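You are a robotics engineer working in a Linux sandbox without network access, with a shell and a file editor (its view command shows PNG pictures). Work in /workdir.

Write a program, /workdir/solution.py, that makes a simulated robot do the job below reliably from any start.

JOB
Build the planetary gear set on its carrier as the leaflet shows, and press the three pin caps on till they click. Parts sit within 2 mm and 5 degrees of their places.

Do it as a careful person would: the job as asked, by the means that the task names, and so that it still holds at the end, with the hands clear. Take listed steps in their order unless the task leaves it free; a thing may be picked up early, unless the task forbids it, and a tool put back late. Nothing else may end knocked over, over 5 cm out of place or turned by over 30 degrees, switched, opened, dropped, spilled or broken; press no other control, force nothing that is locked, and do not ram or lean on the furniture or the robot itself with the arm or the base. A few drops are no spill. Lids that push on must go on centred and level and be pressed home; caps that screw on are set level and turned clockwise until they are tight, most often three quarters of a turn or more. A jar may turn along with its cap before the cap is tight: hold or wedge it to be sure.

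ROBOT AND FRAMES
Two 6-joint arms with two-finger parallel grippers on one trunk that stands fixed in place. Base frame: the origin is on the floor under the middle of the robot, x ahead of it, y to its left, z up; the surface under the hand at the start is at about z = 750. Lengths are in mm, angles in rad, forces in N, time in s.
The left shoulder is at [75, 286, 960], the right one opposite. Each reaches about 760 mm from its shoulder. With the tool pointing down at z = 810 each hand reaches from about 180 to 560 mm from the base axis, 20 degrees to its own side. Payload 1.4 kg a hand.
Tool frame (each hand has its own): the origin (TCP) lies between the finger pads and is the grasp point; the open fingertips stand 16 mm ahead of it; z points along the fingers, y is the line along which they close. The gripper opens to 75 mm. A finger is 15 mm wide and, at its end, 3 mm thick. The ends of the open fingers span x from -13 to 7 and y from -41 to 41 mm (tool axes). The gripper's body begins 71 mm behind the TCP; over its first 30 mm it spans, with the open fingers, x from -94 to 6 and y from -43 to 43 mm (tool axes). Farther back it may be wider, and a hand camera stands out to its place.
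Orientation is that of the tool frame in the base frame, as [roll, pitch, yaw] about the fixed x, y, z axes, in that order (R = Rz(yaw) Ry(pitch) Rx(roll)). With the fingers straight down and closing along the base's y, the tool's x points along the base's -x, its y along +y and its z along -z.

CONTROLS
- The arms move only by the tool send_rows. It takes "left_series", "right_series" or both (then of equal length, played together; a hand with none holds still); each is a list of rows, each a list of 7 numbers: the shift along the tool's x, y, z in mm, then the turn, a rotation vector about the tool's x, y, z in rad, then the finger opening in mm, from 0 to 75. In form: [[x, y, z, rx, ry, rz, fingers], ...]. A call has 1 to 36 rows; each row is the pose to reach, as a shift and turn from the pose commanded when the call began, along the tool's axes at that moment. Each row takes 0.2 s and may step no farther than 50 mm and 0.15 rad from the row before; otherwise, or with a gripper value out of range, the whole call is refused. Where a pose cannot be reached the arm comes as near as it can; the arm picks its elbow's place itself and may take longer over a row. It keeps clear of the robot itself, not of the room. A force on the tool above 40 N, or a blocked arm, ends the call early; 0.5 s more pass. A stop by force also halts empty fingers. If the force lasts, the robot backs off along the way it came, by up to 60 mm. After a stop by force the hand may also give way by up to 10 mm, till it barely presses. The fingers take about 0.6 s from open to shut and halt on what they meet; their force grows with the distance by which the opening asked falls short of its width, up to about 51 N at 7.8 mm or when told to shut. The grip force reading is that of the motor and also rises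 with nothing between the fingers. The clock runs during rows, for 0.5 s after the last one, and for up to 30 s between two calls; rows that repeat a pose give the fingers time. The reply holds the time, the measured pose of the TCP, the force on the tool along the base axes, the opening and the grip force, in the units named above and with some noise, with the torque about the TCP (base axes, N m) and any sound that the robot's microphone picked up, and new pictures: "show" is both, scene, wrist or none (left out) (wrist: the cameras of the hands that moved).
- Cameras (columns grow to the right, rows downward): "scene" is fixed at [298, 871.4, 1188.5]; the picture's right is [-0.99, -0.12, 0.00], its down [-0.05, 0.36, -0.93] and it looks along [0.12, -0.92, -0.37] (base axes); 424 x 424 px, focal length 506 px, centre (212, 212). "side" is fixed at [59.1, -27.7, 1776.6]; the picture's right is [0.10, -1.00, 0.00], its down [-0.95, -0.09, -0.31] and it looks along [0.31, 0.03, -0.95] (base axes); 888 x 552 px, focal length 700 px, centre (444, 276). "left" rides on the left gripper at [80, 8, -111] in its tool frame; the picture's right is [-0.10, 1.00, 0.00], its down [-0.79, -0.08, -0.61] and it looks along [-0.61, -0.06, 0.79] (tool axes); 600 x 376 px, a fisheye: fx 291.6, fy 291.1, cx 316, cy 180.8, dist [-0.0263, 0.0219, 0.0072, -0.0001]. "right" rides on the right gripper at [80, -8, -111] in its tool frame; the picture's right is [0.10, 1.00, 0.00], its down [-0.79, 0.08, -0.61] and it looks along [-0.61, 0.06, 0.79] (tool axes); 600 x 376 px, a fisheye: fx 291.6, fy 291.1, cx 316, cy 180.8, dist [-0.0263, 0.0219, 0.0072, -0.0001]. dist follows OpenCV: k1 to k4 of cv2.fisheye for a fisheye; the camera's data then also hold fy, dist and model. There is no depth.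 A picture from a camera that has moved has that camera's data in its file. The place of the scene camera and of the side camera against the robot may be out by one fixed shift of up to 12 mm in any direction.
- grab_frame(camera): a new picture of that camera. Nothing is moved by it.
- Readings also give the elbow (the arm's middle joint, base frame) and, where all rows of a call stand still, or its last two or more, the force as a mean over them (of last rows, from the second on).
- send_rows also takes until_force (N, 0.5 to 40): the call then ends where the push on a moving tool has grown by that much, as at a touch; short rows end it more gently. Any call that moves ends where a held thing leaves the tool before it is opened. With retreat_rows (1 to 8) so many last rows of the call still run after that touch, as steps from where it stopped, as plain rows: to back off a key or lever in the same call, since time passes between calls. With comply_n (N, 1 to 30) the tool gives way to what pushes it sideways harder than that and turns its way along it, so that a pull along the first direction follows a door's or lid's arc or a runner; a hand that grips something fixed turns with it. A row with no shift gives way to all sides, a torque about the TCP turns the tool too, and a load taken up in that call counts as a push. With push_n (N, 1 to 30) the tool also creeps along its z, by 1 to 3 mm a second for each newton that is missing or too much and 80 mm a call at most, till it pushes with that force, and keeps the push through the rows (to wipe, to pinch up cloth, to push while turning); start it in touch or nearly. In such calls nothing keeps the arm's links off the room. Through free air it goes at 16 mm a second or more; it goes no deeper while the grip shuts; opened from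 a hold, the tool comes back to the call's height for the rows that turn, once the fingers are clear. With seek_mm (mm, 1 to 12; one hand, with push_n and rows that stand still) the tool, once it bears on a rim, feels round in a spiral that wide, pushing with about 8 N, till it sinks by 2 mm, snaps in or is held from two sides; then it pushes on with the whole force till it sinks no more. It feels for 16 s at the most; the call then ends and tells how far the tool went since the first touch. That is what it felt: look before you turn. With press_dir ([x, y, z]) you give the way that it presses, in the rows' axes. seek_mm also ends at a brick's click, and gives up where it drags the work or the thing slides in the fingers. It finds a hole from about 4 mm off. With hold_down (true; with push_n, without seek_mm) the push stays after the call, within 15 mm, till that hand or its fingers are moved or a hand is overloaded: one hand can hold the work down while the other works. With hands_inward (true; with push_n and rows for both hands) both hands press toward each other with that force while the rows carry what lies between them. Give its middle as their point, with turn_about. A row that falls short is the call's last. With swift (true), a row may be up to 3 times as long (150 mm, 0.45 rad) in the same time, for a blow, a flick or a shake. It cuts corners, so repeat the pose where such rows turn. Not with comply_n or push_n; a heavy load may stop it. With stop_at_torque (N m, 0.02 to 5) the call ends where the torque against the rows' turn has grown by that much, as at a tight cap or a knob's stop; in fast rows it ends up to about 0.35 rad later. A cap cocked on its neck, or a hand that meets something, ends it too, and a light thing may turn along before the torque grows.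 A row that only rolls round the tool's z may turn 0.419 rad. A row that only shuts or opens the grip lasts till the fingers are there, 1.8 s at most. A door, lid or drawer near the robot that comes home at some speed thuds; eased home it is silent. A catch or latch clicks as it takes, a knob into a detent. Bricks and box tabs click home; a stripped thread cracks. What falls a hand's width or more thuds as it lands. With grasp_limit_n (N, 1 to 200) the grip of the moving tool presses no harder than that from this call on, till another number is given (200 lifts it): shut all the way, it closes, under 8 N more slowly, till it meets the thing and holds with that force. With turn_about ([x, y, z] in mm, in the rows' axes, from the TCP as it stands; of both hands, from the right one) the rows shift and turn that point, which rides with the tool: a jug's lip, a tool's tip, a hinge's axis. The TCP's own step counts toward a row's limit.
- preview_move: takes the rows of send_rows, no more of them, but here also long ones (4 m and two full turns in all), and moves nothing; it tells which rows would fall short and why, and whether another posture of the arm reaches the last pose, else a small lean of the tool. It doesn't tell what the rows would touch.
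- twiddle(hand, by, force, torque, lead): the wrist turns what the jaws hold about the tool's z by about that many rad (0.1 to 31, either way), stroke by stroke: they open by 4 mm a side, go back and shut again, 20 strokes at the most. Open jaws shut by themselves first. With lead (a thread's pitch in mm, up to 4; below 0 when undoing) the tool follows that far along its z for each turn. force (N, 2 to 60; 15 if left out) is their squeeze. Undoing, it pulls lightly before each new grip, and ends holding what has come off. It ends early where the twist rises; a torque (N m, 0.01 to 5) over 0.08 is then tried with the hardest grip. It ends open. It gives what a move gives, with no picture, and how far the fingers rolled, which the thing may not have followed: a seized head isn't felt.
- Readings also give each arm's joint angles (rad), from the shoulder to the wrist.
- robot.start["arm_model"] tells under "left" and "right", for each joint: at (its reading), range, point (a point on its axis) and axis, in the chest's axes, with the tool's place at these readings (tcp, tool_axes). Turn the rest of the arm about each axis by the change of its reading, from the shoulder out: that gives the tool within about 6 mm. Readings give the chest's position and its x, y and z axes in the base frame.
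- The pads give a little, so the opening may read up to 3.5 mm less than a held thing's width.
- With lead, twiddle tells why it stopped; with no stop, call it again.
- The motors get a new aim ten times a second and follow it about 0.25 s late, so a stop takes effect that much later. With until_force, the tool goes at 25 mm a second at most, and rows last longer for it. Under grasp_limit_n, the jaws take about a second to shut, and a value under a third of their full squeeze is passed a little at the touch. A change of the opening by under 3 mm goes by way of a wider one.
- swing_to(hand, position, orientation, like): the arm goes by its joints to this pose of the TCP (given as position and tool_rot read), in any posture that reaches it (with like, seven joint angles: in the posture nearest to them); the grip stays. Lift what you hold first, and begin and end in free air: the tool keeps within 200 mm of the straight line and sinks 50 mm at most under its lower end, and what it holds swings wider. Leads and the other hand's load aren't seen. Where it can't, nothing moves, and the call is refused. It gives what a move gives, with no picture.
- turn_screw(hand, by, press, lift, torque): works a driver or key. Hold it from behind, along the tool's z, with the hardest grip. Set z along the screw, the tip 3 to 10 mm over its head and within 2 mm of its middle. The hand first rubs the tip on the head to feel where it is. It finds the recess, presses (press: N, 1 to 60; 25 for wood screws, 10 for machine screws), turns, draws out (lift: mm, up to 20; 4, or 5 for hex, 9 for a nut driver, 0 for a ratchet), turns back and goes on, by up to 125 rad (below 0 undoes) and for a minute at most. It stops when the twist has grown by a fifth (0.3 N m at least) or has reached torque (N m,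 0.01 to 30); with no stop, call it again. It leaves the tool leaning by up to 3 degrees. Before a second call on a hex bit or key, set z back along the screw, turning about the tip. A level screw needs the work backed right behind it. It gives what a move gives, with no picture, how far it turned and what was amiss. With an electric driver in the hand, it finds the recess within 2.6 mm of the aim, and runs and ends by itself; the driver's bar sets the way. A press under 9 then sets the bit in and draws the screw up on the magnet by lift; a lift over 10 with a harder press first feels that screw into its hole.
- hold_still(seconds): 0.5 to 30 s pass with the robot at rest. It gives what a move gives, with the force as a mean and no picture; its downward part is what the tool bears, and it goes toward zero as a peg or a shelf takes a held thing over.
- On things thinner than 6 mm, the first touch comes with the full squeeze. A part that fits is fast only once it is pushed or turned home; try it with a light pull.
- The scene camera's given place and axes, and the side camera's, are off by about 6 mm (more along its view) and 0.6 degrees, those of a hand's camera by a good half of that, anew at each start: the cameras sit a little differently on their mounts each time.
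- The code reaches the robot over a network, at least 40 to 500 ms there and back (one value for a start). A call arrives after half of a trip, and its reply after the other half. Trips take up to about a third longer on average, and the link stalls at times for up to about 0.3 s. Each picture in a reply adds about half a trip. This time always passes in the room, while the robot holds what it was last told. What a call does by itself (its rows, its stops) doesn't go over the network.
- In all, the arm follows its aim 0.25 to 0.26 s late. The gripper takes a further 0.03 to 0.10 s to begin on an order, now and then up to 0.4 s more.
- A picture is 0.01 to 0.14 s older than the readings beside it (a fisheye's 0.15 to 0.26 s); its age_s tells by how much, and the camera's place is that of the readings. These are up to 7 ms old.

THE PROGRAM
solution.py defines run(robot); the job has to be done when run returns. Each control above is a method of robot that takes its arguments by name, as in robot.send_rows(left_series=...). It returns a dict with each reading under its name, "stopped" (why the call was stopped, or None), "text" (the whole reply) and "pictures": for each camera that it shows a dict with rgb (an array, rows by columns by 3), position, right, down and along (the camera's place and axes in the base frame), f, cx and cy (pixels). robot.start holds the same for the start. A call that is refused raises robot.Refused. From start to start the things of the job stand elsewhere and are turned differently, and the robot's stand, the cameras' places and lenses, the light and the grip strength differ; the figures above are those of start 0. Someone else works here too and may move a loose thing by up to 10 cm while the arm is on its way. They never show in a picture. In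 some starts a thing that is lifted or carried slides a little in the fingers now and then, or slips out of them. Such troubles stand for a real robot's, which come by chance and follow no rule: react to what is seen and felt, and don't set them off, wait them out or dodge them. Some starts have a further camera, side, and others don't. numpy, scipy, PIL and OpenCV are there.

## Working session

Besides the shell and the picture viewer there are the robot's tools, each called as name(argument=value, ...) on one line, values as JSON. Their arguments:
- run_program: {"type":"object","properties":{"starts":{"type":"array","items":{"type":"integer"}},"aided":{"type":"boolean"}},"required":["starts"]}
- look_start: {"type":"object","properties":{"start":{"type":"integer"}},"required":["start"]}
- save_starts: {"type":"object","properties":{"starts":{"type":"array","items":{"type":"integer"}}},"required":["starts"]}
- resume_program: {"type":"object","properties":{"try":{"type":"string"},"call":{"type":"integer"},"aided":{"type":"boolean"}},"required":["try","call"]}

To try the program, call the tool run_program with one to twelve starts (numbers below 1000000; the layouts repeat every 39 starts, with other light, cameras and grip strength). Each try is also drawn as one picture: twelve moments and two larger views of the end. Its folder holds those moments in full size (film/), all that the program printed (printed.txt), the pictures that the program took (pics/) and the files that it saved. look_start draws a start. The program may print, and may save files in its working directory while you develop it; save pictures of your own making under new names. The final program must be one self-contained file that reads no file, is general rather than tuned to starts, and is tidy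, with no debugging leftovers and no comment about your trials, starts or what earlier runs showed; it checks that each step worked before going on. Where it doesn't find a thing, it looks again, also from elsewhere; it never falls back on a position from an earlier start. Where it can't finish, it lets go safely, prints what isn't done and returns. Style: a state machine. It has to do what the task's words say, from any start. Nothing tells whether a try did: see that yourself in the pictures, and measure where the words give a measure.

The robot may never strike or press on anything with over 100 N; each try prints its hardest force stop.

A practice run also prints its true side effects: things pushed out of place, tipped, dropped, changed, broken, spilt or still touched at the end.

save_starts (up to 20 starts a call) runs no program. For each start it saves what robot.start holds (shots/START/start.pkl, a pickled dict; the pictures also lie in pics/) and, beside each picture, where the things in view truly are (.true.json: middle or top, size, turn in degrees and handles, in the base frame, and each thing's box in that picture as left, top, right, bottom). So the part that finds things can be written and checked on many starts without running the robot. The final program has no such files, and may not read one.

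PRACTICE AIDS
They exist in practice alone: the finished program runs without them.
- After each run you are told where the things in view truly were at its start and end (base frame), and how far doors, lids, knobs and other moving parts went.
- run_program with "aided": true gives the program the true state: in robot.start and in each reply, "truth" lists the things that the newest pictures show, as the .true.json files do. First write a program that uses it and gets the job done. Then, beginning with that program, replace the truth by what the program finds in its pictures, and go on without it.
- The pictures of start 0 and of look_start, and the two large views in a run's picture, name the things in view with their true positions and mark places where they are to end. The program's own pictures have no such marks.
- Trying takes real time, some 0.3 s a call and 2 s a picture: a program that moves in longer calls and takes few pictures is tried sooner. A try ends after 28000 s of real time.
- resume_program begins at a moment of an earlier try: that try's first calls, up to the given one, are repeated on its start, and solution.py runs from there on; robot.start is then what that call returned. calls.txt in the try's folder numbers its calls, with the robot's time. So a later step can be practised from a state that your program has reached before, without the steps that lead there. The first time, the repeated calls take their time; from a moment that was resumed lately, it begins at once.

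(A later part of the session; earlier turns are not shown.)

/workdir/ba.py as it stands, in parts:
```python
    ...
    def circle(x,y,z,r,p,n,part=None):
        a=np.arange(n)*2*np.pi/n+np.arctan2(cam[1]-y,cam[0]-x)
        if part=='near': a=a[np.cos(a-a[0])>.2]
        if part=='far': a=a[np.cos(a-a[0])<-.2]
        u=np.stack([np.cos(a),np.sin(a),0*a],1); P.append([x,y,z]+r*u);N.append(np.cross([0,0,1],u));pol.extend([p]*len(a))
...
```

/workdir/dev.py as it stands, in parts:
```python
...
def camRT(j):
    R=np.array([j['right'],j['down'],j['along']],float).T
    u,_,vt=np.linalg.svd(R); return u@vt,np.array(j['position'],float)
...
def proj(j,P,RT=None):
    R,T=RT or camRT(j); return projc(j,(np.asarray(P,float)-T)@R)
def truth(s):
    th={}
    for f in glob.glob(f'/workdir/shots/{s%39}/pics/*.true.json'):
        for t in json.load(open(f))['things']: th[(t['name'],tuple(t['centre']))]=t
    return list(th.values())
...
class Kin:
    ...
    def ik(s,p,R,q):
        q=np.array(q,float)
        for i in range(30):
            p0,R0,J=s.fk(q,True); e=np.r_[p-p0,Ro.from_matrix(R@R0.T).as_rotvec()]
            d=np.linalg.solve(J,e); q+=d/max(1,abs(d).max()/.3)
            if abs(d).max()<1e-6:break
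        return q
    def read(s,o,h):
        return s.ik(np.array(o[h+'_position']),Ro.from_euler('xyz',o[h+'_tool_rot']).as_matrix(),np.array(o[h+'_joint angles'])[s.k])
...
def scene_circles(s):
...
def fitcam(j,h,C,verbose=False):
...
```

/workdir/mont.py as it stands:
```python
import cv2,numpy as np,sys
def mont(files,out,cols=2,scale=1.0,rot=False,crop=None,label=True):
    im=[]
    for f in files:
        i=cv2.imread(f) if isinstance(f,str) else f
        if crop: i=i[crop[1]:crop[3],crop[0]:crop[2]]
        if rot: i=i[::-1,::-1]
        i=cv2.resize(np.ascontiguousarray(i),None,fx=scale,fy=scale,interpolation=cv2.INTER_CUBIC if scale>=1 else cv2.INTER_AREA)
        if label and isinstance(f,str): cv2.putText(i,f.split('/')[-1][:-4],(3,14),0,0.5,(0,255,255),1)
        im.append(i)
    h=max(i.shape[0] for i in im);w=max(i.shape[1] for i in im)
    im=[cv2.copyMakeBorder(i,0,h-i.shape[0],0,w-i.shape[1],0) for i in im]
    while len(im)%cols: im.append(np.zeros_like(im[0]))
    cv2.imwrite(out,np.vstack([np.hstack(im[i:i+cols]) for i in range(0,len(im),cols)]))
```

View /workdir/v/a.png

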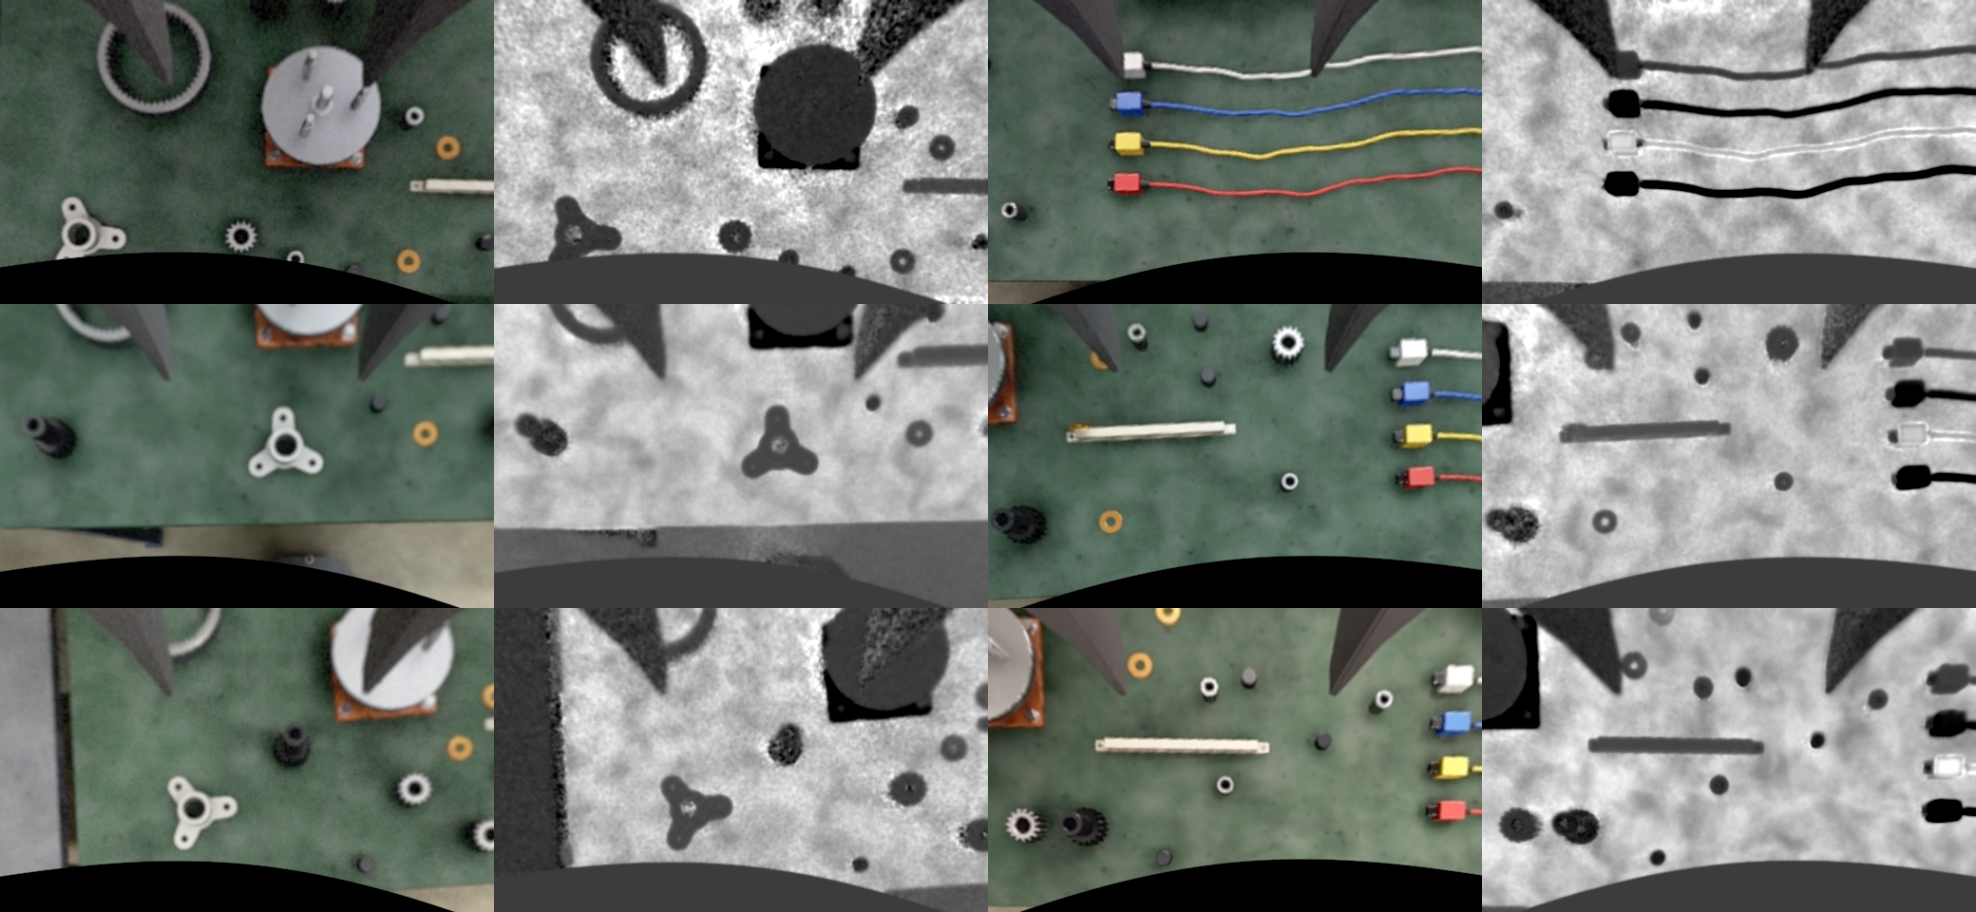

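```bash
cd /workdir; cat > /tmp/c.py <<'E'
from dev import *
L5=pickle.load(open('runs/005_start11/log.pkl','rb'))
st=pickle.load(open('shots/11/start.pkl','rb'));K=Kin(st,'left')
j=L5[2]['o']['pictures']['left'];print({k:v for k,v in j.items() if k!='rgb'})
q0=K.read(L5[2]['o'],'left');print(st['arm_model']['left']['at'])
np.set_printoptions(precision=1)
for i in list(range(2,20))+list(range(34,68))+list(range(99,115)):
    l=L5[i];q=K.read(l['o'],'left');qc=K.ik(l['p'],l['R'],q)
    print(i,l['tag'],(qc-q0)*1000,(q-q0)*1000,'lag',(qc-q)*1000,(np.array(l['o']['left_joint angles'])[K.k]-q)*1000)
E
python3 - < /tmp/c.py
```

```text
{'position': array([324.4,  67.9, 950.7]), 'right': array([0.64, 0.77, 0.02]), 'down': array([ 0.52, -0.45,  0.73]), 'along': array([ 0.57, -0.46, -0.69]), 'f': 291.6, 'cx': 316.0, 'cy': 180.8, 'fy': 291.1, 'dist': array([-0.03,  0.02,  0.01, -0.  ]), 'model': 'fisheye', 'age_s': 0.201}
[0.76027, 0.27594, 0.0, 1.48248, 1.37672, 1.57516, 0.758]
2 p0 [-5.5  3.1  9.3 -7.7 -3.8 -4.7] [0. 0. 0. 0. 0. 0.] lag [-5.5  3.1  9.3 -7.7 -3.8 -4.7] [-0.4  0.2  2.1 -1.9 -1.8  0.5]
3 ax0 [-7.2  7.4  1.8 -4.5 -4.1 -6.4] [-1.8  0.2  2.1 -2.3 -0.3 -1.8] lag [-5.3  7.2 -0.3 -2.2 -3.8 -4.6] [-0.5  0.  -0.   0.4 -1.6  1.4]
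4 ax0 [-8.9 11.6 -5.8 -1.3 -4.3 -8.1] [-5.6  1.8  2.9 -2.  -2.2 -5.5] lag [-3.3  9.8 -8.7  0.7 -2.2 -2.7] [ 0.2  0.4 -0.9  0.1  0.3  1. ]
5 ax0 [-10.6  15.9 -13.4   2.   -4.6  -9.8] [-7.2  8.4 -6.3 -1.4 -2.2 -7.1] lag [-3.5  7.5 -7.1  3.3 -2.4 -2.8] [-0.2 -1.2  1.4 -0.5  0.4  0.6]
6 ax0 [-12.3  20.3 -21.1   5.3  -4.9 -11.5] [ -7.3  11.  -12.1  -1.1  -1.9  -7.2] lag [-5.1  9.3 -9.   6.4 -2.9 -4.3] [-0.1  0.2  0.1  1.2  0.1  0.7]
7 ax0 [-14.   24.7 -28.8   8.6  -5.1 -13.2] [ -9.4  18.  -21.3   2.2  -0.4  -9.3] lag [-4.6  6.6 -7.5  6.5 -4.8 -3.9] [-2.   0.2 -0.7  0.9 -1.5 -0.1]
8 ax0 [-15.7  29.1 -36.6  12.   -5.4 -14.9] [ -9.9  20.4 -26.7   5.2  -0.4  -9.8] lag [-5.8  8.6 -9.9  6.8 -4.9 -5.1] [-1.5  0.8 -1.2  1.9 -1.4  0.3]
9 ax0 [-17.4  33.5 -44.5  15.5  -5.6 -16.6] [-12.5  26.3 -35.6   7.2  -0.7 -12.4] lag [-5.   7.2 -8.9  8.3 -4.9 -4.2] [ 0.1 -0.1 -0.3  1.  -1.1  0.9]
10 ax0 [-19.1  38.  -52.5  18.9  -5.9 -18.2] [-14.1  32.5 -45.8  12.1  -1.1 -14. ] lag [-5.   5.5 -6.7  6.8 -4.8 -4.3] [-0.3 -0.3  2.8  0.  -0.8  1.5]
11 ax0 [-17.4  33.5 -44.5  15.5  -5.6 -16.6] [-13.1  31.7 -45.2  11.3  -0.8 -13. ] lag [-4.3  1.8  0.6  4.2 -4.8 -3.5] [ 0.8  0.5  2.2  0.8 -1.   0.6]
12 ax0 [-15.7  29.1 -36.6  12.   -5.4 -14.9] [-13.1  31.5 -43.   12.4  -1.1 -12.9] lag [-2.6 -2.4  6.4 -0.4 -4.2 -2. ] [ 0.7  0.7  1.1 -0.3 -0.7  0.5]
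13 ax0 [-14.   24.7 -28.8   8.6  -5.1 -13.2] [ -9.5  29.9 -32.    9.9  -1.7 -12.2] lag [-4.6 -5.3  3.2 -1.3 -3.4 -1. ] [ 0.1  0.3  1.1  0.2 -0.2 -0.2]
14 ax0 [-12.3  20.3 -21.1   5.3  -4.9 -11.5] [-10.9  25.4 -20.2   6.8  -0.1 -12.6] lag [-1.5 -5.1 -0.9 -1.5 -4.8  1. ] [-0.5 -0.2 -0.7  0.3 -1.7  1.1]
15 ax0 [-10.6  15.9 -13.4   2.   -4.6  -9.8] [-10.9  25.4 -20.2   6.8  -0.1 -12.6] lag [ 0.3 -9.5  6.8 -4.8 -4.5  2.7] [-0.5 -0.2 -0.7  0.3 -1.7  0.1]
16 ax0 [-8.9 11.6 -5.8 -1.3 -4.3 -8.1] [ -8.7  19.7  -8.    0.2  -1.8 -10.4] lag [-0.3 -8.   2.3 -1.5 -2.6  2.2] [-0.7 -0.5 -1.9  0.9 -0.1  0.9]
17 ax0 [-7.2  7.4  1.8 -4.5 -4.1 -6.4] [-8.2 18.5 -6.7  0.1 -1.7 -9.9] lag [  1.1 -11.1   8.5  -4.6  -2.4   3.5] [-1.1  0.8 -1.3  1.  -0.1  0.5]
18 ax0 [-5.5  3.1  9.3 -7.7 -3.8 -4.7] [-7.4 10.8  4.8 -3.7 -1.3 -7.1] lag [ 1.9 -7.7  4.5 -4.  -2.5  2.4] [ 0.   1.4 -0.7  1.8 -0.5 -0.3]
19 ax0 [ -3.7  -1.1  16.7 -10.9  -3.6  -3. ] [-4.5  7.2 11.2 -6.4 -0.9 -4.3] lag [ 0.8 -8.3  5.5 -4.5 -2.7  1.3] [ 0.1  0.  -0.1  0.5 -0.9 -0.2]
34 ax0 [-5.5  3.1  9.3 -7.7 -3.8 -4.7] [ -1.9  -3.   12.2 -11.3  -1.1  -1.9] lag [-3.6  6.1 -2.9  3.5 -2.8 -2.8] [-0.5  0.3 -1.1  0.4 -0.8  1.4]
35 ax1 [ -7.5  -0.5  15.6 -10.5  -4.1  -6.8] [ -3.9  -2.9  12.4 -11.6  -1.4  -3.9] lag [-3.6  2.5  3.2  1.1 -2.7 -2.9] [-0.5  0.2 -1.3  0.7 -0.5  1.4]
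36 ax1 [ -9.6  -4.   21.8 -13.2  -4.4  -8.8] [ -4.6  -2.9  20.3 -12.3  -0.2  -4.4] lag [-5.  -1.1  1.5 -0.9 -4.2 -4.4] [ 0.2  0.2 -1.2 -0.5 -1.6 -0. ]
37 ax1 [-11.6  -7.6  28.  -15.9  -4.7 -10.9] [ -7.4  -1.9  23.9 -13.1  -1.   -7.1] lag [-4.3 -5.6  4.1 -2.8 -3.7 -3.7] [-0.  -0.8  1.1 -0.8 -0.8  0.7]
38 ax1 [-13.7 -11.1  34.2 -18.6  -5.1 -12.9] [-10.5  -3.6  30.5 -15.1  -1.8 -10.2] lag [-3.3 -7.5  3.6 -3.4 -3.3 -2.7] [-0.9 -1.2  1.5 -0.8 -0.1  0.7]
39 ax1 [-15.8 -14.6  40.2 -21.2  -5.4 -15. ] [-11.6  -7.5  38.3 -18.9  -1.9 -11.3] lag [-4.2 -7.1  2.  -2.3 -3.5 -3.7] [ 0.2 -1.3  0.8 -1.   0.1 -0.2]
40 ax1 [-17.9 -18.   46.3 -23.8  -5.7 -17. ] [-12.2 -12.9  45.3 -20.4   0.  -11.8] lag [-5.7 -5.1  1.  -3.4 -5.7 -5.2] [-0.2  1.1 -1.2  0.5 -1.8  0.4]
41 ax1 [-20.  -21.5  52.3 -26.4  -6.  -19.1] [-13.8 -15.9  52.1 -24.3  -0.2 -13.5] lag [-6.1 -5.6  0.2 -2.1 -5.8 -5.6] [-0.5  0.1  0.9 -0.6 -1.6  1.1]
42 ax1 [-22.1 -24.9  58.2 -29.   -6.3 -21.2] [-16.6 -16.1  52.1 -24.1  -0.6 -16.3] lag [-5.5 -8.8  6.1 -4.9 -5.7 -4.9] [ 0.3 -0.7  1.  -0.8 -1.2 -0.2]
43 ax1 [-20.  -21.5  52.3 -26.4  -6.  -19.1] [-16.  -16.1  52.5 -24.5  -0.5 -15.7] lag [-4.  -5.4 -0.2 -1.9 -5.4 -3.4] [-0.4 -0.7  0.5 -0.4 -1.3 -0.8]
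44 ax1 [-17.9 -18.   46.3 -23.8  -5.7 -17. ] [-15.4 -15.7  51.4 -23.8  -0.5 -15. ] lag [-2.5 -2.3 -5.1 -0.1 -5.2 -2. ] [-1.  -1.1  1.6 -1.1 -1.4  0.6]
45 ax1 [-15.8 -14.6  40.2 -21.2  -5.4 -15. ] [-13.9 -15.8  50.7 -25.   -0.3 -15.6] lag [ -1.9   1.2 -10.5   3.7  -5.    0.6] [-0.5  0.   0.3  0.1 -1.5  1.1]
46 ax1 [-13.7 -11.1  34.2 -18.6  -5.1 -12.9] [-13.2 -15.6  41.5 -23.1  -1.5 -14. ] lag [-0.5  4.5 -7.4  4.6 -3.6  1.1] [ 0.8 -1.2  0.5 -1.8 -0.4 -0.5]
47 ax1 [-11.6  -7.6  28.  -15.9  -4.7 -10.9] [-11.3 -15.2  36.3 -21.3  -1.  -13.1] lag [-0.3  7.6 -8.3  5.4 -3.7  2.3] [-0.1 -0.6  0.7  0.4 -0.8  0.7]
48 ax1 [ -9.6  -4.   21.8 -13.2  -4.4  -8.8] [-11.1 -11.7  30.7 -19.1  -0.7 -10.9] lag [ 1.5  7.7 -8.9  5.8 -3.7  2.1] [-0.3 -0.   1.4 -1.8 -1.1 -0.5]
49 ax1 [ -7.5  -0.5  15.6 -10.5  -4.1  -6.8] [ -8.6 -11.   29.  -18.1  -0.3  -8.5] lag [  1.1  10.5 -13.5   7.6  -3.8   1.7] [-0.8 -0.8  1.  -1.8 -1.5 -1. ]
50 ax1 [-5.5  3.1  9.3 -7.7 -3.8 -4.7] [ -7.8  -7.1  20.5 -15.4  -0.   -7.7] lag [  2.3  10.2 -11.2   7.7  -3.8   3. ] [ 0.4  0.3 -1.5  1.5 -1.8  0.2]
51 ax1 [-3.4  6.7  2.9 -5.  -3.5 -2.7] [ -6.4  -4.5  14.7 -12.4  -1.8  -6.3] lag [  3.   11.2 -11.8   7.5  -1.7   3.6] [ 1.  -0.3 -0.7 -0.5 -0.1 -0.1]
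52 ax1 [-1.4 10.3 -3.5 -2.2 -3.2 -0.7] [ -2.5   0.4   8.2 -10.7  -1.2  -2.5] lag [  1.2  10.  -11.7   8.6  -2.    1.8] [ 0.2  1.9 -3.2  1.8 -0.7  0.1]
53 ax1 [  0.7  14.  -10.    0.7  -2.9   1.3] [-2.2  4.7 -1.  -5.8 -1.1 -2.2] lag [ 2.9  9.3 -9.   6.5 -1.8  3.5] [-0.2 -0.5  1.1 -0.1 -0.7 -0.3]
54 ax1 [  2.7  17.7 -16.5   3.5  -2.6   3.3] [ 0.7  9.1 -9.9 -1.2 -0.7  0.7] lag [ 2.   8.6 -6.6  4.8 -1.9  2.7] [ 0.9  0.2 -0.   1.3 -1.2 -0.1]
55 ax1 [  4.7  21.4 -23.1   6.4  -2.3   5.3] [  3.   11.5 -16.2   2.7  -0.5   1.9] lag [ 1.7  9.9 -6.8  3.8 -1.8  3.4] [-0.3 -0.3  1.3  0.4 -1.4  0.6]
56 ax1 [  6.7  25.2 -29.7   9.4  -2.    7.3] [  5.6  12.8 -18.1   3.3  -0.1   4.5] lag [  1.1  12.4 -11.6   6.   -1.9   2.8] [-1.  -0.6 -0.8 -0.2  0.2  0. ]
57 ax1 [  8.7  28.9 -36.4  12.3  -1.7   9.3] [  5.7  17.7 -27.6   9.8  -0.3   4.7] lag [ 3.  11.2 -8.8  2.5 -1.5  4.6] [ 0.9  0.5 -0.4 -1.7  0.4 -0.2]
58 ax1 [ 10.7  32.7 -43.2  15.3  -1.4  11.3] [  8.6  24.9 -36.6  11.5  -1.8   7.5] lag [ 2.1  7.9 -6.6  3.8  0.4  3.8] [ 0.  -1.6  1.6 -1.4  2.   0.1]
59 ax1 [  8.7  28.9 -36.4  12.3  -1.7   9.3] [  7.3  24.9 -37.1  12.   -2.1   7.2] lag [1.4 4.  0.7 0.4 0.3 2.1] [ 1.3 -1.7  2.2 -1.9  2.2  0.3]
60 ax1 [  6.7  25.2 -29.7   9.4  -2.    7.3] [  6.8  22.6 -22.2   7.6  -0.8   6.9] lag [-0.1  2.6 -7.5  1.8 -1.2  0.4] [-0.2  0.6  0.3 -0.5  1.   0.7]
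61 ax1 [  4.7  21.4 -23.1   6.4  -2.3   5.3] [  5.8  23.9 -24.1   9.2  -0.8   7.8] lag [-1.1 -2.5  1.1 -2.8 -1.5 -2.5] [ 0.8 -0.7  2.2 -2.1  1.  -1.3]
62 ax1 [  2.7  17.7 -16.5   3.5  -2.6   3.3] [  4.1  20.7 -15.9   5.2  -1.2   6.2] lag [-1.4 -3.  -0.6 -1.7 -1.4 -2.8] [ 0.6  0.6  1.  -0.1 -0.7  0.4]
63 ax1 [  0.7  14.  -10.    0.7  -2.9   1.3] [  2.9  19.5 -11.    3.4  -1.9   3. ] lag [-2.2 -5.5  1.1 -2.7 -1.1 -1.7] [-0.2 -0.3  1.1 -2.3  0.   1.5]
64 ax1 [-1.4 10.3 -3.5 -2.2 -3.2 -0.7] [ 1.8 16.8 -5.   0.3 -0.   2. ] lag [-3.2 -6.5  1.5 -2.4 -3.2 -2.7] [-0.2 -0.6  2.1 -0.1 -1.8 -1.4]
65 ax1 [-3.4  6.7  2.9 -5.  -3.5 -2.7] [ 0.8 13.6 -0.1 -1.4 -0.2  0.9] lag [-4.2 -6.9  3.1 -3.5 -3.4 -3.7] [ 0.9 -1.4  2.2 -0.5 -1.7 -0.4]
66 ax1 [-5.5  3.1  9.3 -7.7 -3.8 -4.7] [-1.3  8.   8.6 -4.6 -0.4 -1.1] lag [-4.2 -4.9  0.6 -3.2 -3.4 -3.7] [ 0.9  1.3 -1.6  0.7 -1.4  0.6]
67 ax2 [-5.5  2.   6.2 -3.6 -3.8 -4.7] [-1.3  7.9  8.4 -4.2 -0.4 -1.1] lag [-4.2 -5.9 -2.2  0.7 -3.4 -3.7] [ 0.9 -0.7 -1.3  0.3 -1.4  0.6]
99  [-33.1 -18.4  26.9  -4.2  -7.9 -32.1] [-30.5 -11.3  26.8 -10.7  -1.1 -30.1] lag [-2.6 -7.2  0.1  6.5 -6.9 -2. ] [ 0.1 -0.5  1.3 -0.2 -0.8 -0.4]
100 ret [-5.5  3.1  9.3 -7.7 -3.8 -4.7] [ -9.7 -10.8  22.5 -12.8  -0.4  -9.6] lag [  4.2  13.9 -13.3   5.1  -3.4   4.8] [ 0.3  1.  -1.5  1.9 -1.4  0.1]
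101  [  -0.4 -103.4  165.4  -57.3   -3.1    0.3] [ -1.4 -95.2 163.5 -53.2  -0.9  -2.2] lag [ 1.1 -8.2  1.9 -4.1 -2.1  2.5] [ 1.1 -0.5 -0.4  0.3  1.1  1.7]
102 ret [-5.5  3.1  9.3 -7.7 -3.8 -4.7] [ -3.2  -3.3  16.2 -15.1  -1.3  -3.1] lag [-2.3  6.4 -6.9  7.3 -2.6 -1.6] [ 0.8 -1.5  2.8 -2.8 -0.6  0.7]
103  [ -8.7 -53.1  84.8 -27.2  -4.3  -7.9] [ -3.1 -40.7  82.5 -26.8  -1.3  -4.8] lag [ -5.5 -12.4   2.4  -0.4  -3.   -3.1] [ 0.7  1.  -1.4  1.9  1.5  0.4]
104 ret [-5.5  3.1  9.3 -7.7 -3.8 -4.7] [ -2.3 -10.2  21.8 -18.7  -0.9  -4.3] lag [ -3.2  13.3 -12.5  11.   -2.9  -0.4] [-0.1  0.4  1.2 -1.2  1.1  1.9]
105  [-12.2  10.1 -36.1  30.6  -4.8 -11.4] [ -6.4  -0.1 -22.   19.9  -1.6  -5.4] lag [ -5.8  10.2 -14.1  10.6  -3.2  -6. ] [ 1.1 -1.6  3.  -0.8 -0.2 -1.1]
106 ret [-5.5  3.1  9.3 -7.7 -3.8 -4.7] [-3.7 -1.  11.6 -9.5  0.  -5.7] lag [-1.7  4.1 -2.3  1.8 -3.8  0.9] [-0.6 -0.7 -0.5  0.6 -1.9  1.2]
107  [ 14.2 -18.8  77.1 -53.4  -0.9  14.7] [ 12.3  -7.9  77.5 -54.6  -0.9  12.4] lag [  1.8 -10.9  -0.4   1.2  -0.    2.2] [ 1.3 -0.9 -0.5  0.7  1.   1.1]
108 ret [-5.5  3.1  9.3 -7.7 -3.8 -4.7] [  1.2  -7.8  21.7 -19.9  -0.5  -0.9] lag [ -6.7  10.9 -12.4  12.2  -3.3  -3.9] [ 0.4 -0.9 -0.6  0.1  0.7  0.4]
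109  [-18.7  36.5 -32.1   0.1  -5.8 -17.8] [-12.8  23.9 -13.4 -12.5  -0.5 -10.7] lag [ -5.9  12.6 -18.7  12.6  -5.3  -7.1] [ 0.4 -0.6 -0.5 -0.4 -1.4 -0.7]
110 ret [-5.5  3.1  9.3 -7.7 -3.8 -4.7] [ -7.6   9.8  17.5 -14.4  -1.2  -5.3] lag [ 2.1 -6.7 -8.3  6.7 -2.7  0.6] [ 0.2  1.4 -1.5  1.6  1.3 -1.2]
111  [ 17.5 -24.6  57.2 -27.6  -0.4  17.9] [ 16.6 -19.   56.8 -25.7  -0.1  15.6] lag [ 0.9 -5.6  0.4 -2.  -0.4  2.3] [ 0.   0.3 -0.8  0.8  0.2 -1.1]
112 ret [-5.5  3.1  9.3 -7.7 -3.8 -4.7] [ -0.8 -11.4  30.5 -21.2  -1.1  -1.8] lag [ -4.6  14.5 -21.2  13.5  -2.8  -2.9] [ 0.5  1.7 -2.5  1.3  1.2  1.4]
113  [-32.5 -77.9  88.2  -6.   -7.8 -31.5] [-29.  -73.5  90.1  -9.6   0.1 -27.6] lag [-3.5 -4.4 -1.9  3.7 -8.  -3.9] [-1.4 -1.2  3.  -3.3 -2.  -0.9]
114 ret [-5.5  3.1  9.3 -7.7 -3.8 -4.7] [-11.6 -14.8  36.9 -19.2  -1.1 -11.4] lag [  6.2  17.9 -27.6  11.5  -2.8   6.7] [ 0.2 -1.   0.2 -0.6  1.2  2. ]
```

```bash
cd /workdir; cat > /tmp/a.py <<'E'
from dev import *
L5=pickle.load(open('runs/005_start11/log.pkl','rb'))
for t in truth(11): print(t['name'],t['centre'],t['yaw'],t['size'])
C=scene_circles(11)
ims=[]
for i,c,z,half,gam in ((149,(458,248),754,45,.7),(149,(458,248),766,45,.7),(155,(298,291),770,28,.4),(155,(298,291),796,28,.4),(161,(241,6),769,62,.7),(140,(501,56),770,22,.7)):
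    j=L5[i]['o']['pictures']['left']
    if half==22: c=min([t['centre'][:2] for t in truth(11) if 'planet pin' in t['name']],key=lambda p:np.hypot(p[0]-500,p[1]-60))
    RT,res,n,sd,_=fitcam(j,'left',C); print(i,res,n,RT[1]-j['position'],np.degrees(Ro.from_matrix(RT[0]@camRT(j)[0].T).as_rotvec()))
    g=np.linspace(half,-half,640);X,Y=np.meshgrid(c[0]+g,c[1]+g,indexing='ij')
    im=cv2.remap(j['rgb'],proj(j,np.stack([X,Y,0*X+z],-1),RT).astype(np.float32),None,cv2.INTER_CUBIC)
    im=np.clip(255*(im[...,::-1]/255)**gam,0,255).astype(np.uint8).copy()
    for k in range(-60,61,10):
        p=int(320-k*320/half); cv2.line(im,(p,315),(p,325),(0,0,255),1);cv2.line(im,(315,p),(325,p),(0,0,255),1)
    ims.append(im)
mont(ims,'v/a.png',3,1)
E
python3 - < /tmp/a.py
```

```text
pinion washer [431.0, -95.0, 751.0] -60.0 [24.0, 24.0, 2.0]
needle bearing [453.0, 122.0, 760.0] 51.0 [16.0, 16.0, 20.0]
planet pinion [501.0, 27.0, 760.0] -2.0 [33.0, 33.0, 20.0]
pinion washer [406.0, -158.0, 751.0] -85.0 [24.0, 24.0, 2.0]
needle bearing [255.0, -235.0, 760.0] 18.0 [16.0, 16.0, 20.0]
planet pinion [471.0, -202.0, 760.0] -151.0 [33.0, 33.0, 20.0]
pinion washer [306.0, -283.0, 751.0] -104.0 [24.0, 24.0, 2.0]
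needle bearing [588.0, -151.0, 760.0] -96.0 [16.0, 16.0, 20.0]
planet pinion [387.0, -248.0, 760.0] -170.0 [33.0, 33.0, 20.0]
sun pinion [298.0, 291.0, 773.0] 1.0 [40.0, 39.0, 46.0]
ring gear [241.0, 6.0, 759.0] 30.0 [114.0, 114.0, 19.0]
carrier spider [458.0, 248.0, 758.0] -143.0 [71.0, 78.0, 16.0]
pin cap [277.0, -169.0, 755.0] -154.0 [16.0, 16.0, 11.0]
pin cap [230.0, -133.0, 755.0] 63.0 [16.0, 16.0, 11.0]
pin cap [488.0, -153.0, 755.0] -84.0 [16.0, 16.0, 11.0]
planet carrier [395.0, 15.0, 786.0] -90.0 [116.0, 116.0, 57.0]
149 0.3066637099562901 146 [ 3.8   2.92 -3.01] [-0.07  2.91 -1.98]
149 0.3066637099562901 146 [ 3.8   2.92 -3.01] [-0.07  2.91 -1.98]
155 0.3656080412406849 45 [-9.25  4.52 -9.73] [ 0.98 -4.21 -2.82]
155 0.3656080412406849 45 [-9.25  4.52 -9.73] [ 0.98 -4.21 -2.82]
161 0.14206375529115775 203 [14.55  5.4   5.74] [ 3.03 -0.34 -3.22]
140 0.21343245548474654 152 [1.94 6.48 2.12] [ 3.76  0.58 -2.12]
```

View /workdir/v/a.png

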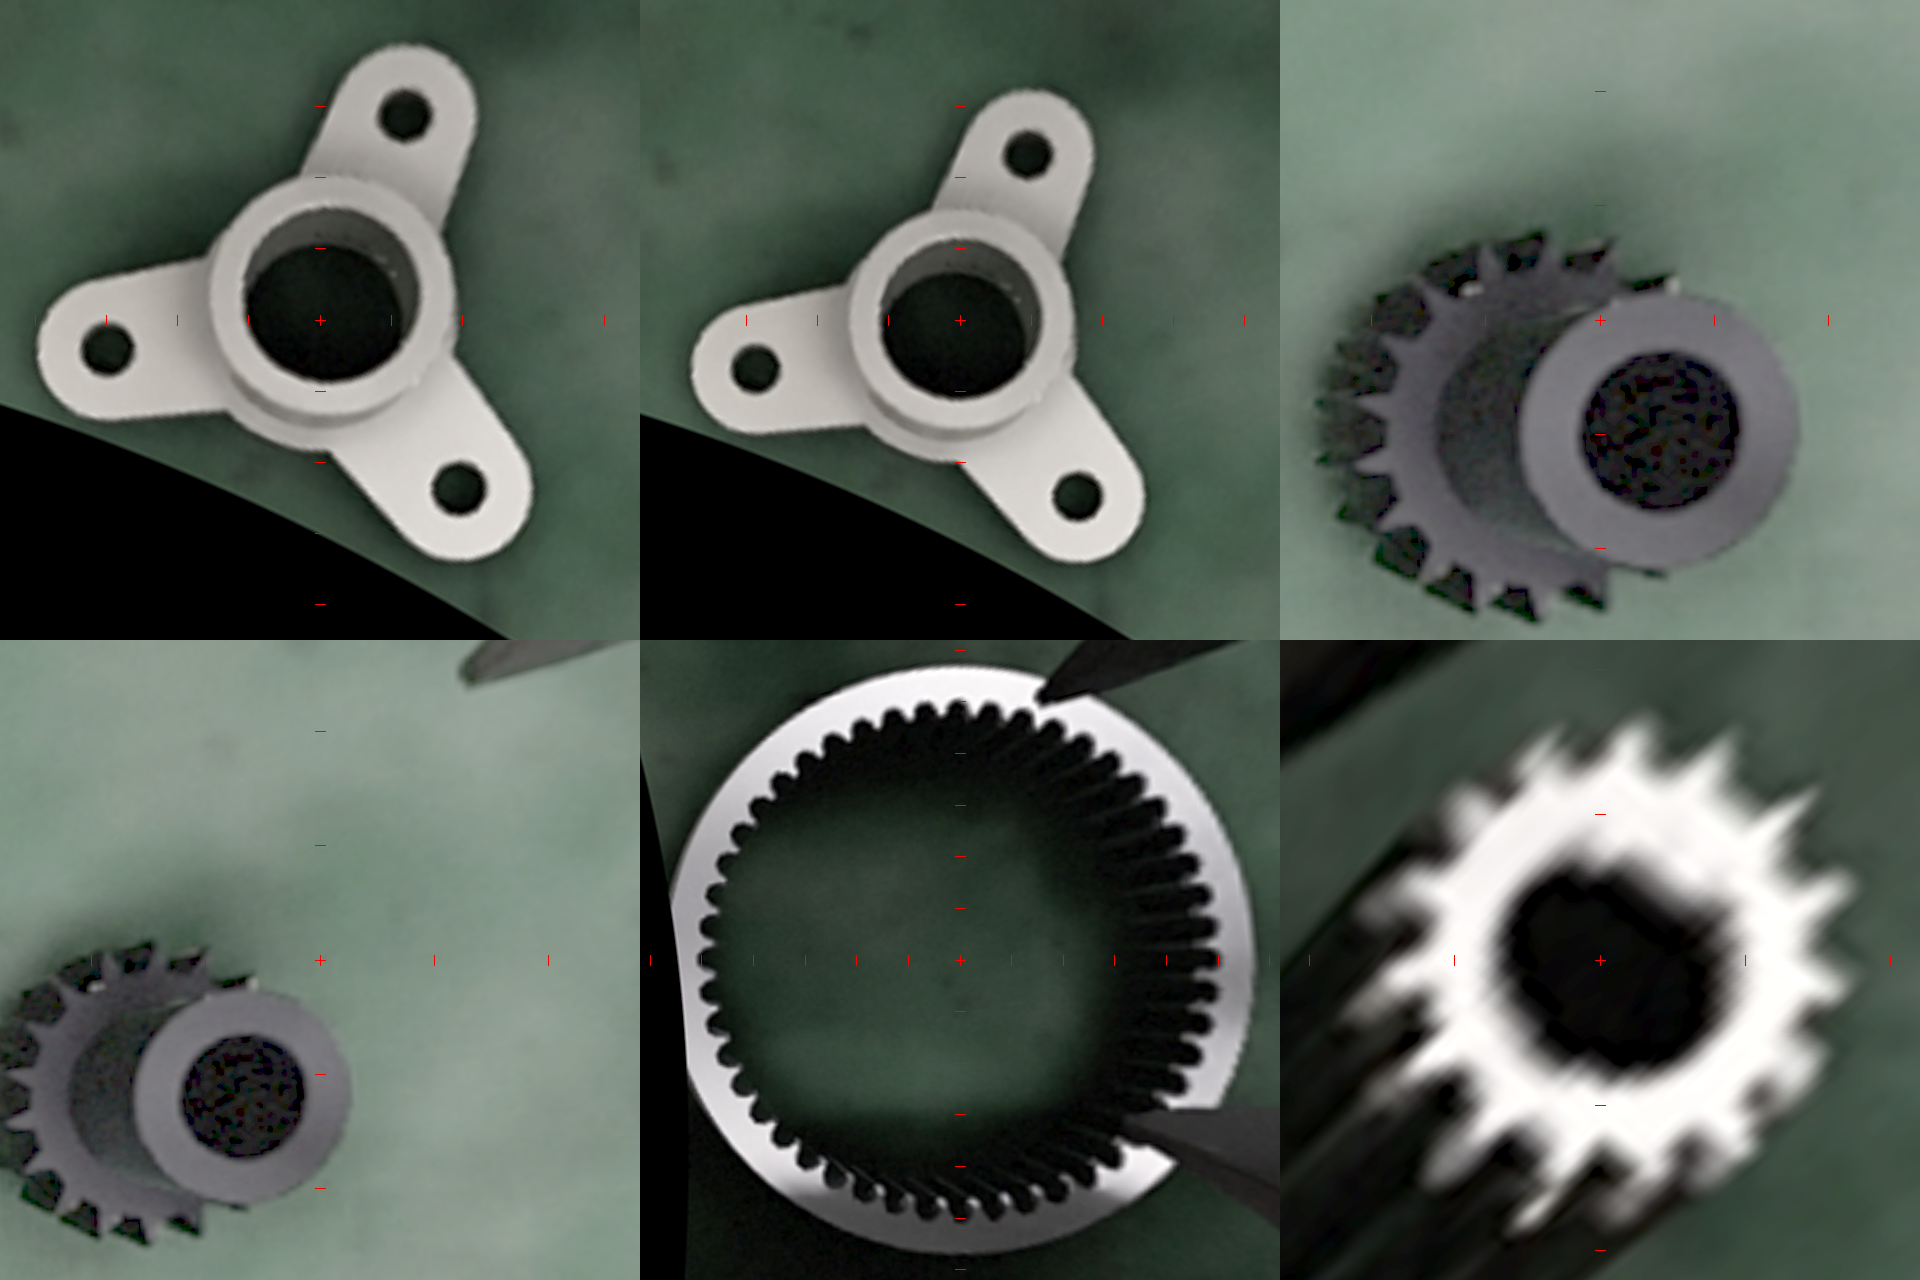

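```bash
cd /workdir; cat > /tmp/a.py <<'E'
from dev import *
L5=pickle.load(open('runs/005_start11/log.pkl','rb'))
ims=[]
for i in (133,134,135,136):
    o=L5[i]['o'];j=o['pictures']['left'];print(o['left_width'])
    im=np.clip(255*(j['rgb'][...,::-1]/255)**.6,0,255).astype(np.uint8)[125:315,130:510]
    im=cv2.resize(im,None,fx=2.5,fy=2.5,interpolation=cv2.INTER_CUBIC)
    for u in range(140,510,20): cv2.putText(im,str(u),(int((u-130)*2.5)-10,10),0,.35,(0,0,255)); cv2.line(im,(int((u-130+.5)*2.5),12),(int((u-130+.5)*2.5),18),(0,0,255))
    for v in range(140,315,20): cv2.putText(im,str(v),(0,int((v-125)*2.5)+4),0,.35,(0,0,255))
    ims.append(im)
mont(ims,'v/a.png',2,1)
ims=[]
for i in (133,134,135,136):
    j=L5[i]['o']['pictures']['left'];im=np.clip(255*(j['rgb'][...,::-1]/255)**.6,0,255).astype(np.uint8)
    ims.append(im[130:200,215:415])
mont(ims,'v/b.png',1,6)
E
python3 - < /tmp/a.py
```

```text
75.0
49.9
29.9
16.1
```

View /workdir/v/a.png

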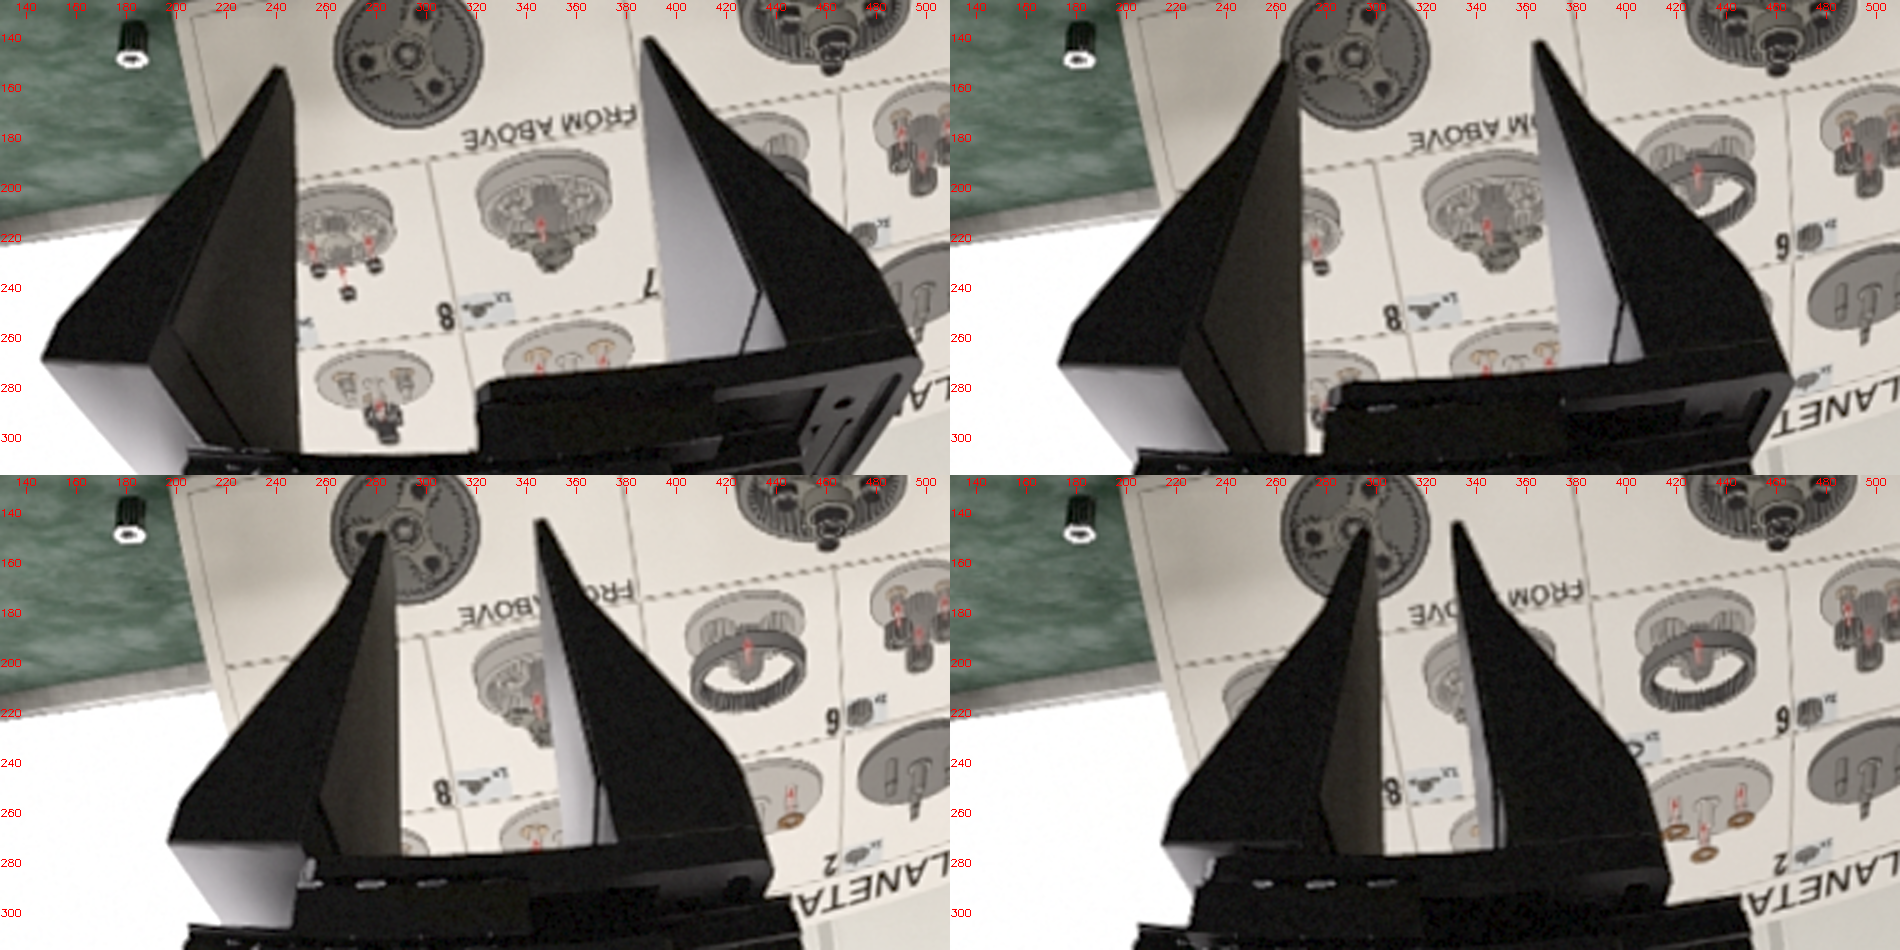

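```bash
cd /workdir; cat > /tmp/a.py <<'E'
from dev import *
L5=pickle.load(open('runs/005_start11/log.pkl','rb'))
Ms=[]
for l in L5[2:130]:
    o=l['o']
    if 'left' in o.get('pictures',{}):
        j=o['pictures']['left'];Rc,Tc=camRT(j);R=Ro.from_euler('xyz',o['left_tool_rot']).as_matrix();Ms.append((R.T@Rc,R.T@(Tc-o['left_position'])))
Rm=Ro.from_matrix([m[0] for m in Ms]).mean().as_matrix();Tm=np.mean([m[1] for m in Ms],0)
np.set_printoptions(precision=4);print(Rm.T,Tm,np.std([m[1] for m in Ms],0),j['dist'],j['right'],j['position'])
V={'tip':{(-1,75):(242,151.5),(-1,16):(297,146.5),(-1,30):(283.5,147.5),(1,75):(386.5,140),(1,16):(331,143.5),(1,30):(344,143),(1,50):(362.5,141.5)},
'tipo':{(-1,75):(238,153),(-1,16):(293,147),(1,75):(391,140),(1,16):(335,144),(1,30):(348,143),(1,50):(367,141)},
'back':{(-1,75):(247,165),(-1,16):(301,160),(1,75):(385.5,153),(1,50):(362,156),(1,30):(344,157)},
'knee':{(-1,75):(219,182),(-1,16):(277,180),(-1,30):(263,181),(1,75):(413,170),(1,16):(350,175),(1,30):(365,174),(1,50):(386,172)},
'hipL':{(-1,75):(152,254),(-1,16):(219,255),(-1,30):(202,255),(-1,50):(178,255)},
'baseL':{(-1,75):(147,268),(-1,16):(215,270),(-1,30):(197,271),(-1,50):(173,270)},
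'hipR':{(1,75):(475,222),(1,16):(405,238),(1,30):(424,238),(1,50):(448,232)},
'baseR':{(1,75):(498,270),(1,16):(418,285),(1,30):(439,282),(1,50):(467,277)},
'inL':{(-1,75):(189,270),(-1,50):(221,270),(-1,30):(250,271)},
}
for k,d in V.items():
    f=lambda x:np.ravel([proj(j,[x[0],s*(w/2+x[1]),x[2]],(Rm,Tm))-uv for (s,w),uv in d.items()])
    r=least_squares(f,[0,0,0]);print(k,np.round(r.x,1),np.round(r.fun.std(),2))
for uv in ((248,305),(248,230)):
    f=lambda x:proj(j,[x[0],-37.5+.8,x[1]],(Rm,Tm))-uv
    print(least_squares(f,[0,0]).x)
E
python3 - < /tmp/a.py
```

```text
[[-0.0969  0.9953 -0.0007]
 [-0.7873 -0.077  -0.6118]
 [-0.609  -0.0587  0.791 ]] [  79.8395    7.5186 -111.0845] [0.1426 0.1656 0.1695] [-0.0263  0.0219  0.0072 -0.0001] [0.6413 0.7671 0.0176] [324.7  69.6 948. ]
tip [ 6.3 -0.2 13.6] 1.15
tipo [ 6.5  1.6 12.9] 1.04
back [-1.9 -1.  13.4] 0.89
knee [ 3.9  7.2 -9.7] 1.64
hipL [  5.   25.5 -51.9] 0.21
baseL [  3.7  26.2 -57.8] 0.43
hipR [ -0.8  24.3 -43.7] 2.39
baseR [  1.2  23.7 -65.8] 0.25
inL [  5.4   6.  -58.8] 0.33
[-40.9103 -46.9018]
[-22.7993 -13.8787]
```

```bash
cd /workdir; cat > /tmp/a.py <<'E'
from dev import *
im=np.full((700,1100,3),255,np.uint8)
col={'pinion washer':(0,160,255),'needle bearing':(255,0,0),'planet pinion':(0,150,0),'sun pinion':(0,0,0),'ring gear':(200,0,200),'carrier spider':(150,150,0),'pin cap':(0,0,255)}
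px=lambda x,y:(int(520-y),int(350-x))
tops=[]
for s in range(39):
    T=truth(s);c=[t['centre'] for t in T if t['name']=='planet carrier']
    d=pickle.load(open(f'shots/{s}/start.pkl','rb'))
    if not c: print(s,'no carrier',len(T));continue
    c=np.array(c[0])
    for t in T:
        if t['name'] in col:
            p=np.array(t['centre'])-c;cv2.circle(im,px(*p[:2]),int(t['size'][0]/2),col[t['name']],1)
            if p[0]>125 and abs(p[1])<230: print(s,t['name'],p[:2],c[:2],'side' in d['pictures'])
cv2.circle(im,px(0,0),58,(0,0,0),2)
for k in range(-500,501,100):
    cv2.putText(im,str(k),px(-330,k),0,.4,(0,0,0));cv2.putText(im,str(k),px(k,510),0,.4,(0,0,0))
cv2.imwrite('v/a.png',im)
mont([f'shots/{s}/pics/000_scene.png' for s in range(12)],'v/b.png',4,1)
E
python3 - < /tmp/a.py
```

```text
2 planet pinion [127. -13.] [395.  65.] True
3 no carrier 16
4 planet pinion [133. -61.] [445.  65.] True
5 no carrier 16
7 planet pinion [ 135. -131.] [445. 165.] True
7 pin cap [138. 112.] [445. 165.] True
9 no carrier 16
10 no carrier 16
11 needle bearing [ 193. -166.] [395.  15.] True
12 pin cap [ 225. -221.] [495.  15.] True
12 pin cap [ 142. -182.] [495.  15.] True
13 pin cap [ 132. -111.] [445. -35.] True
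15 no carrier 16
17 planet pinion [129.  -7.] [445.  15.] True
19 planet pinion [ 130. -167.] [395.  15.] True
22 no carrier 16
24 needle bearing [158. 112.] [445. 165.] True
24 needle bearing [161. -35.] [445. 165.] True
25 needle bearing [143.  13.] [445.  65.] True
25 pin cap [ 137. -148.] [445.  65.] True
26 pin cap [ 270. -207.] [445. 115.] True
27 pin cap [153.   0.] [495.  15.] True
27 pin cap [148. -46.] [495.  15.] True
28 planet pinion [ 132. -125.] [495.  65.] True
29 sun pinion [140.  99.] [345. -35.] True
29 pin cap [ 128. -216.] [345. -35.] True
31 no carrier 16
32 no carrier 16
33 no carrier 16
35 pin cap [152. -71.] [495.  15.] True
36 no carrier 16
38 no carrier 16
```

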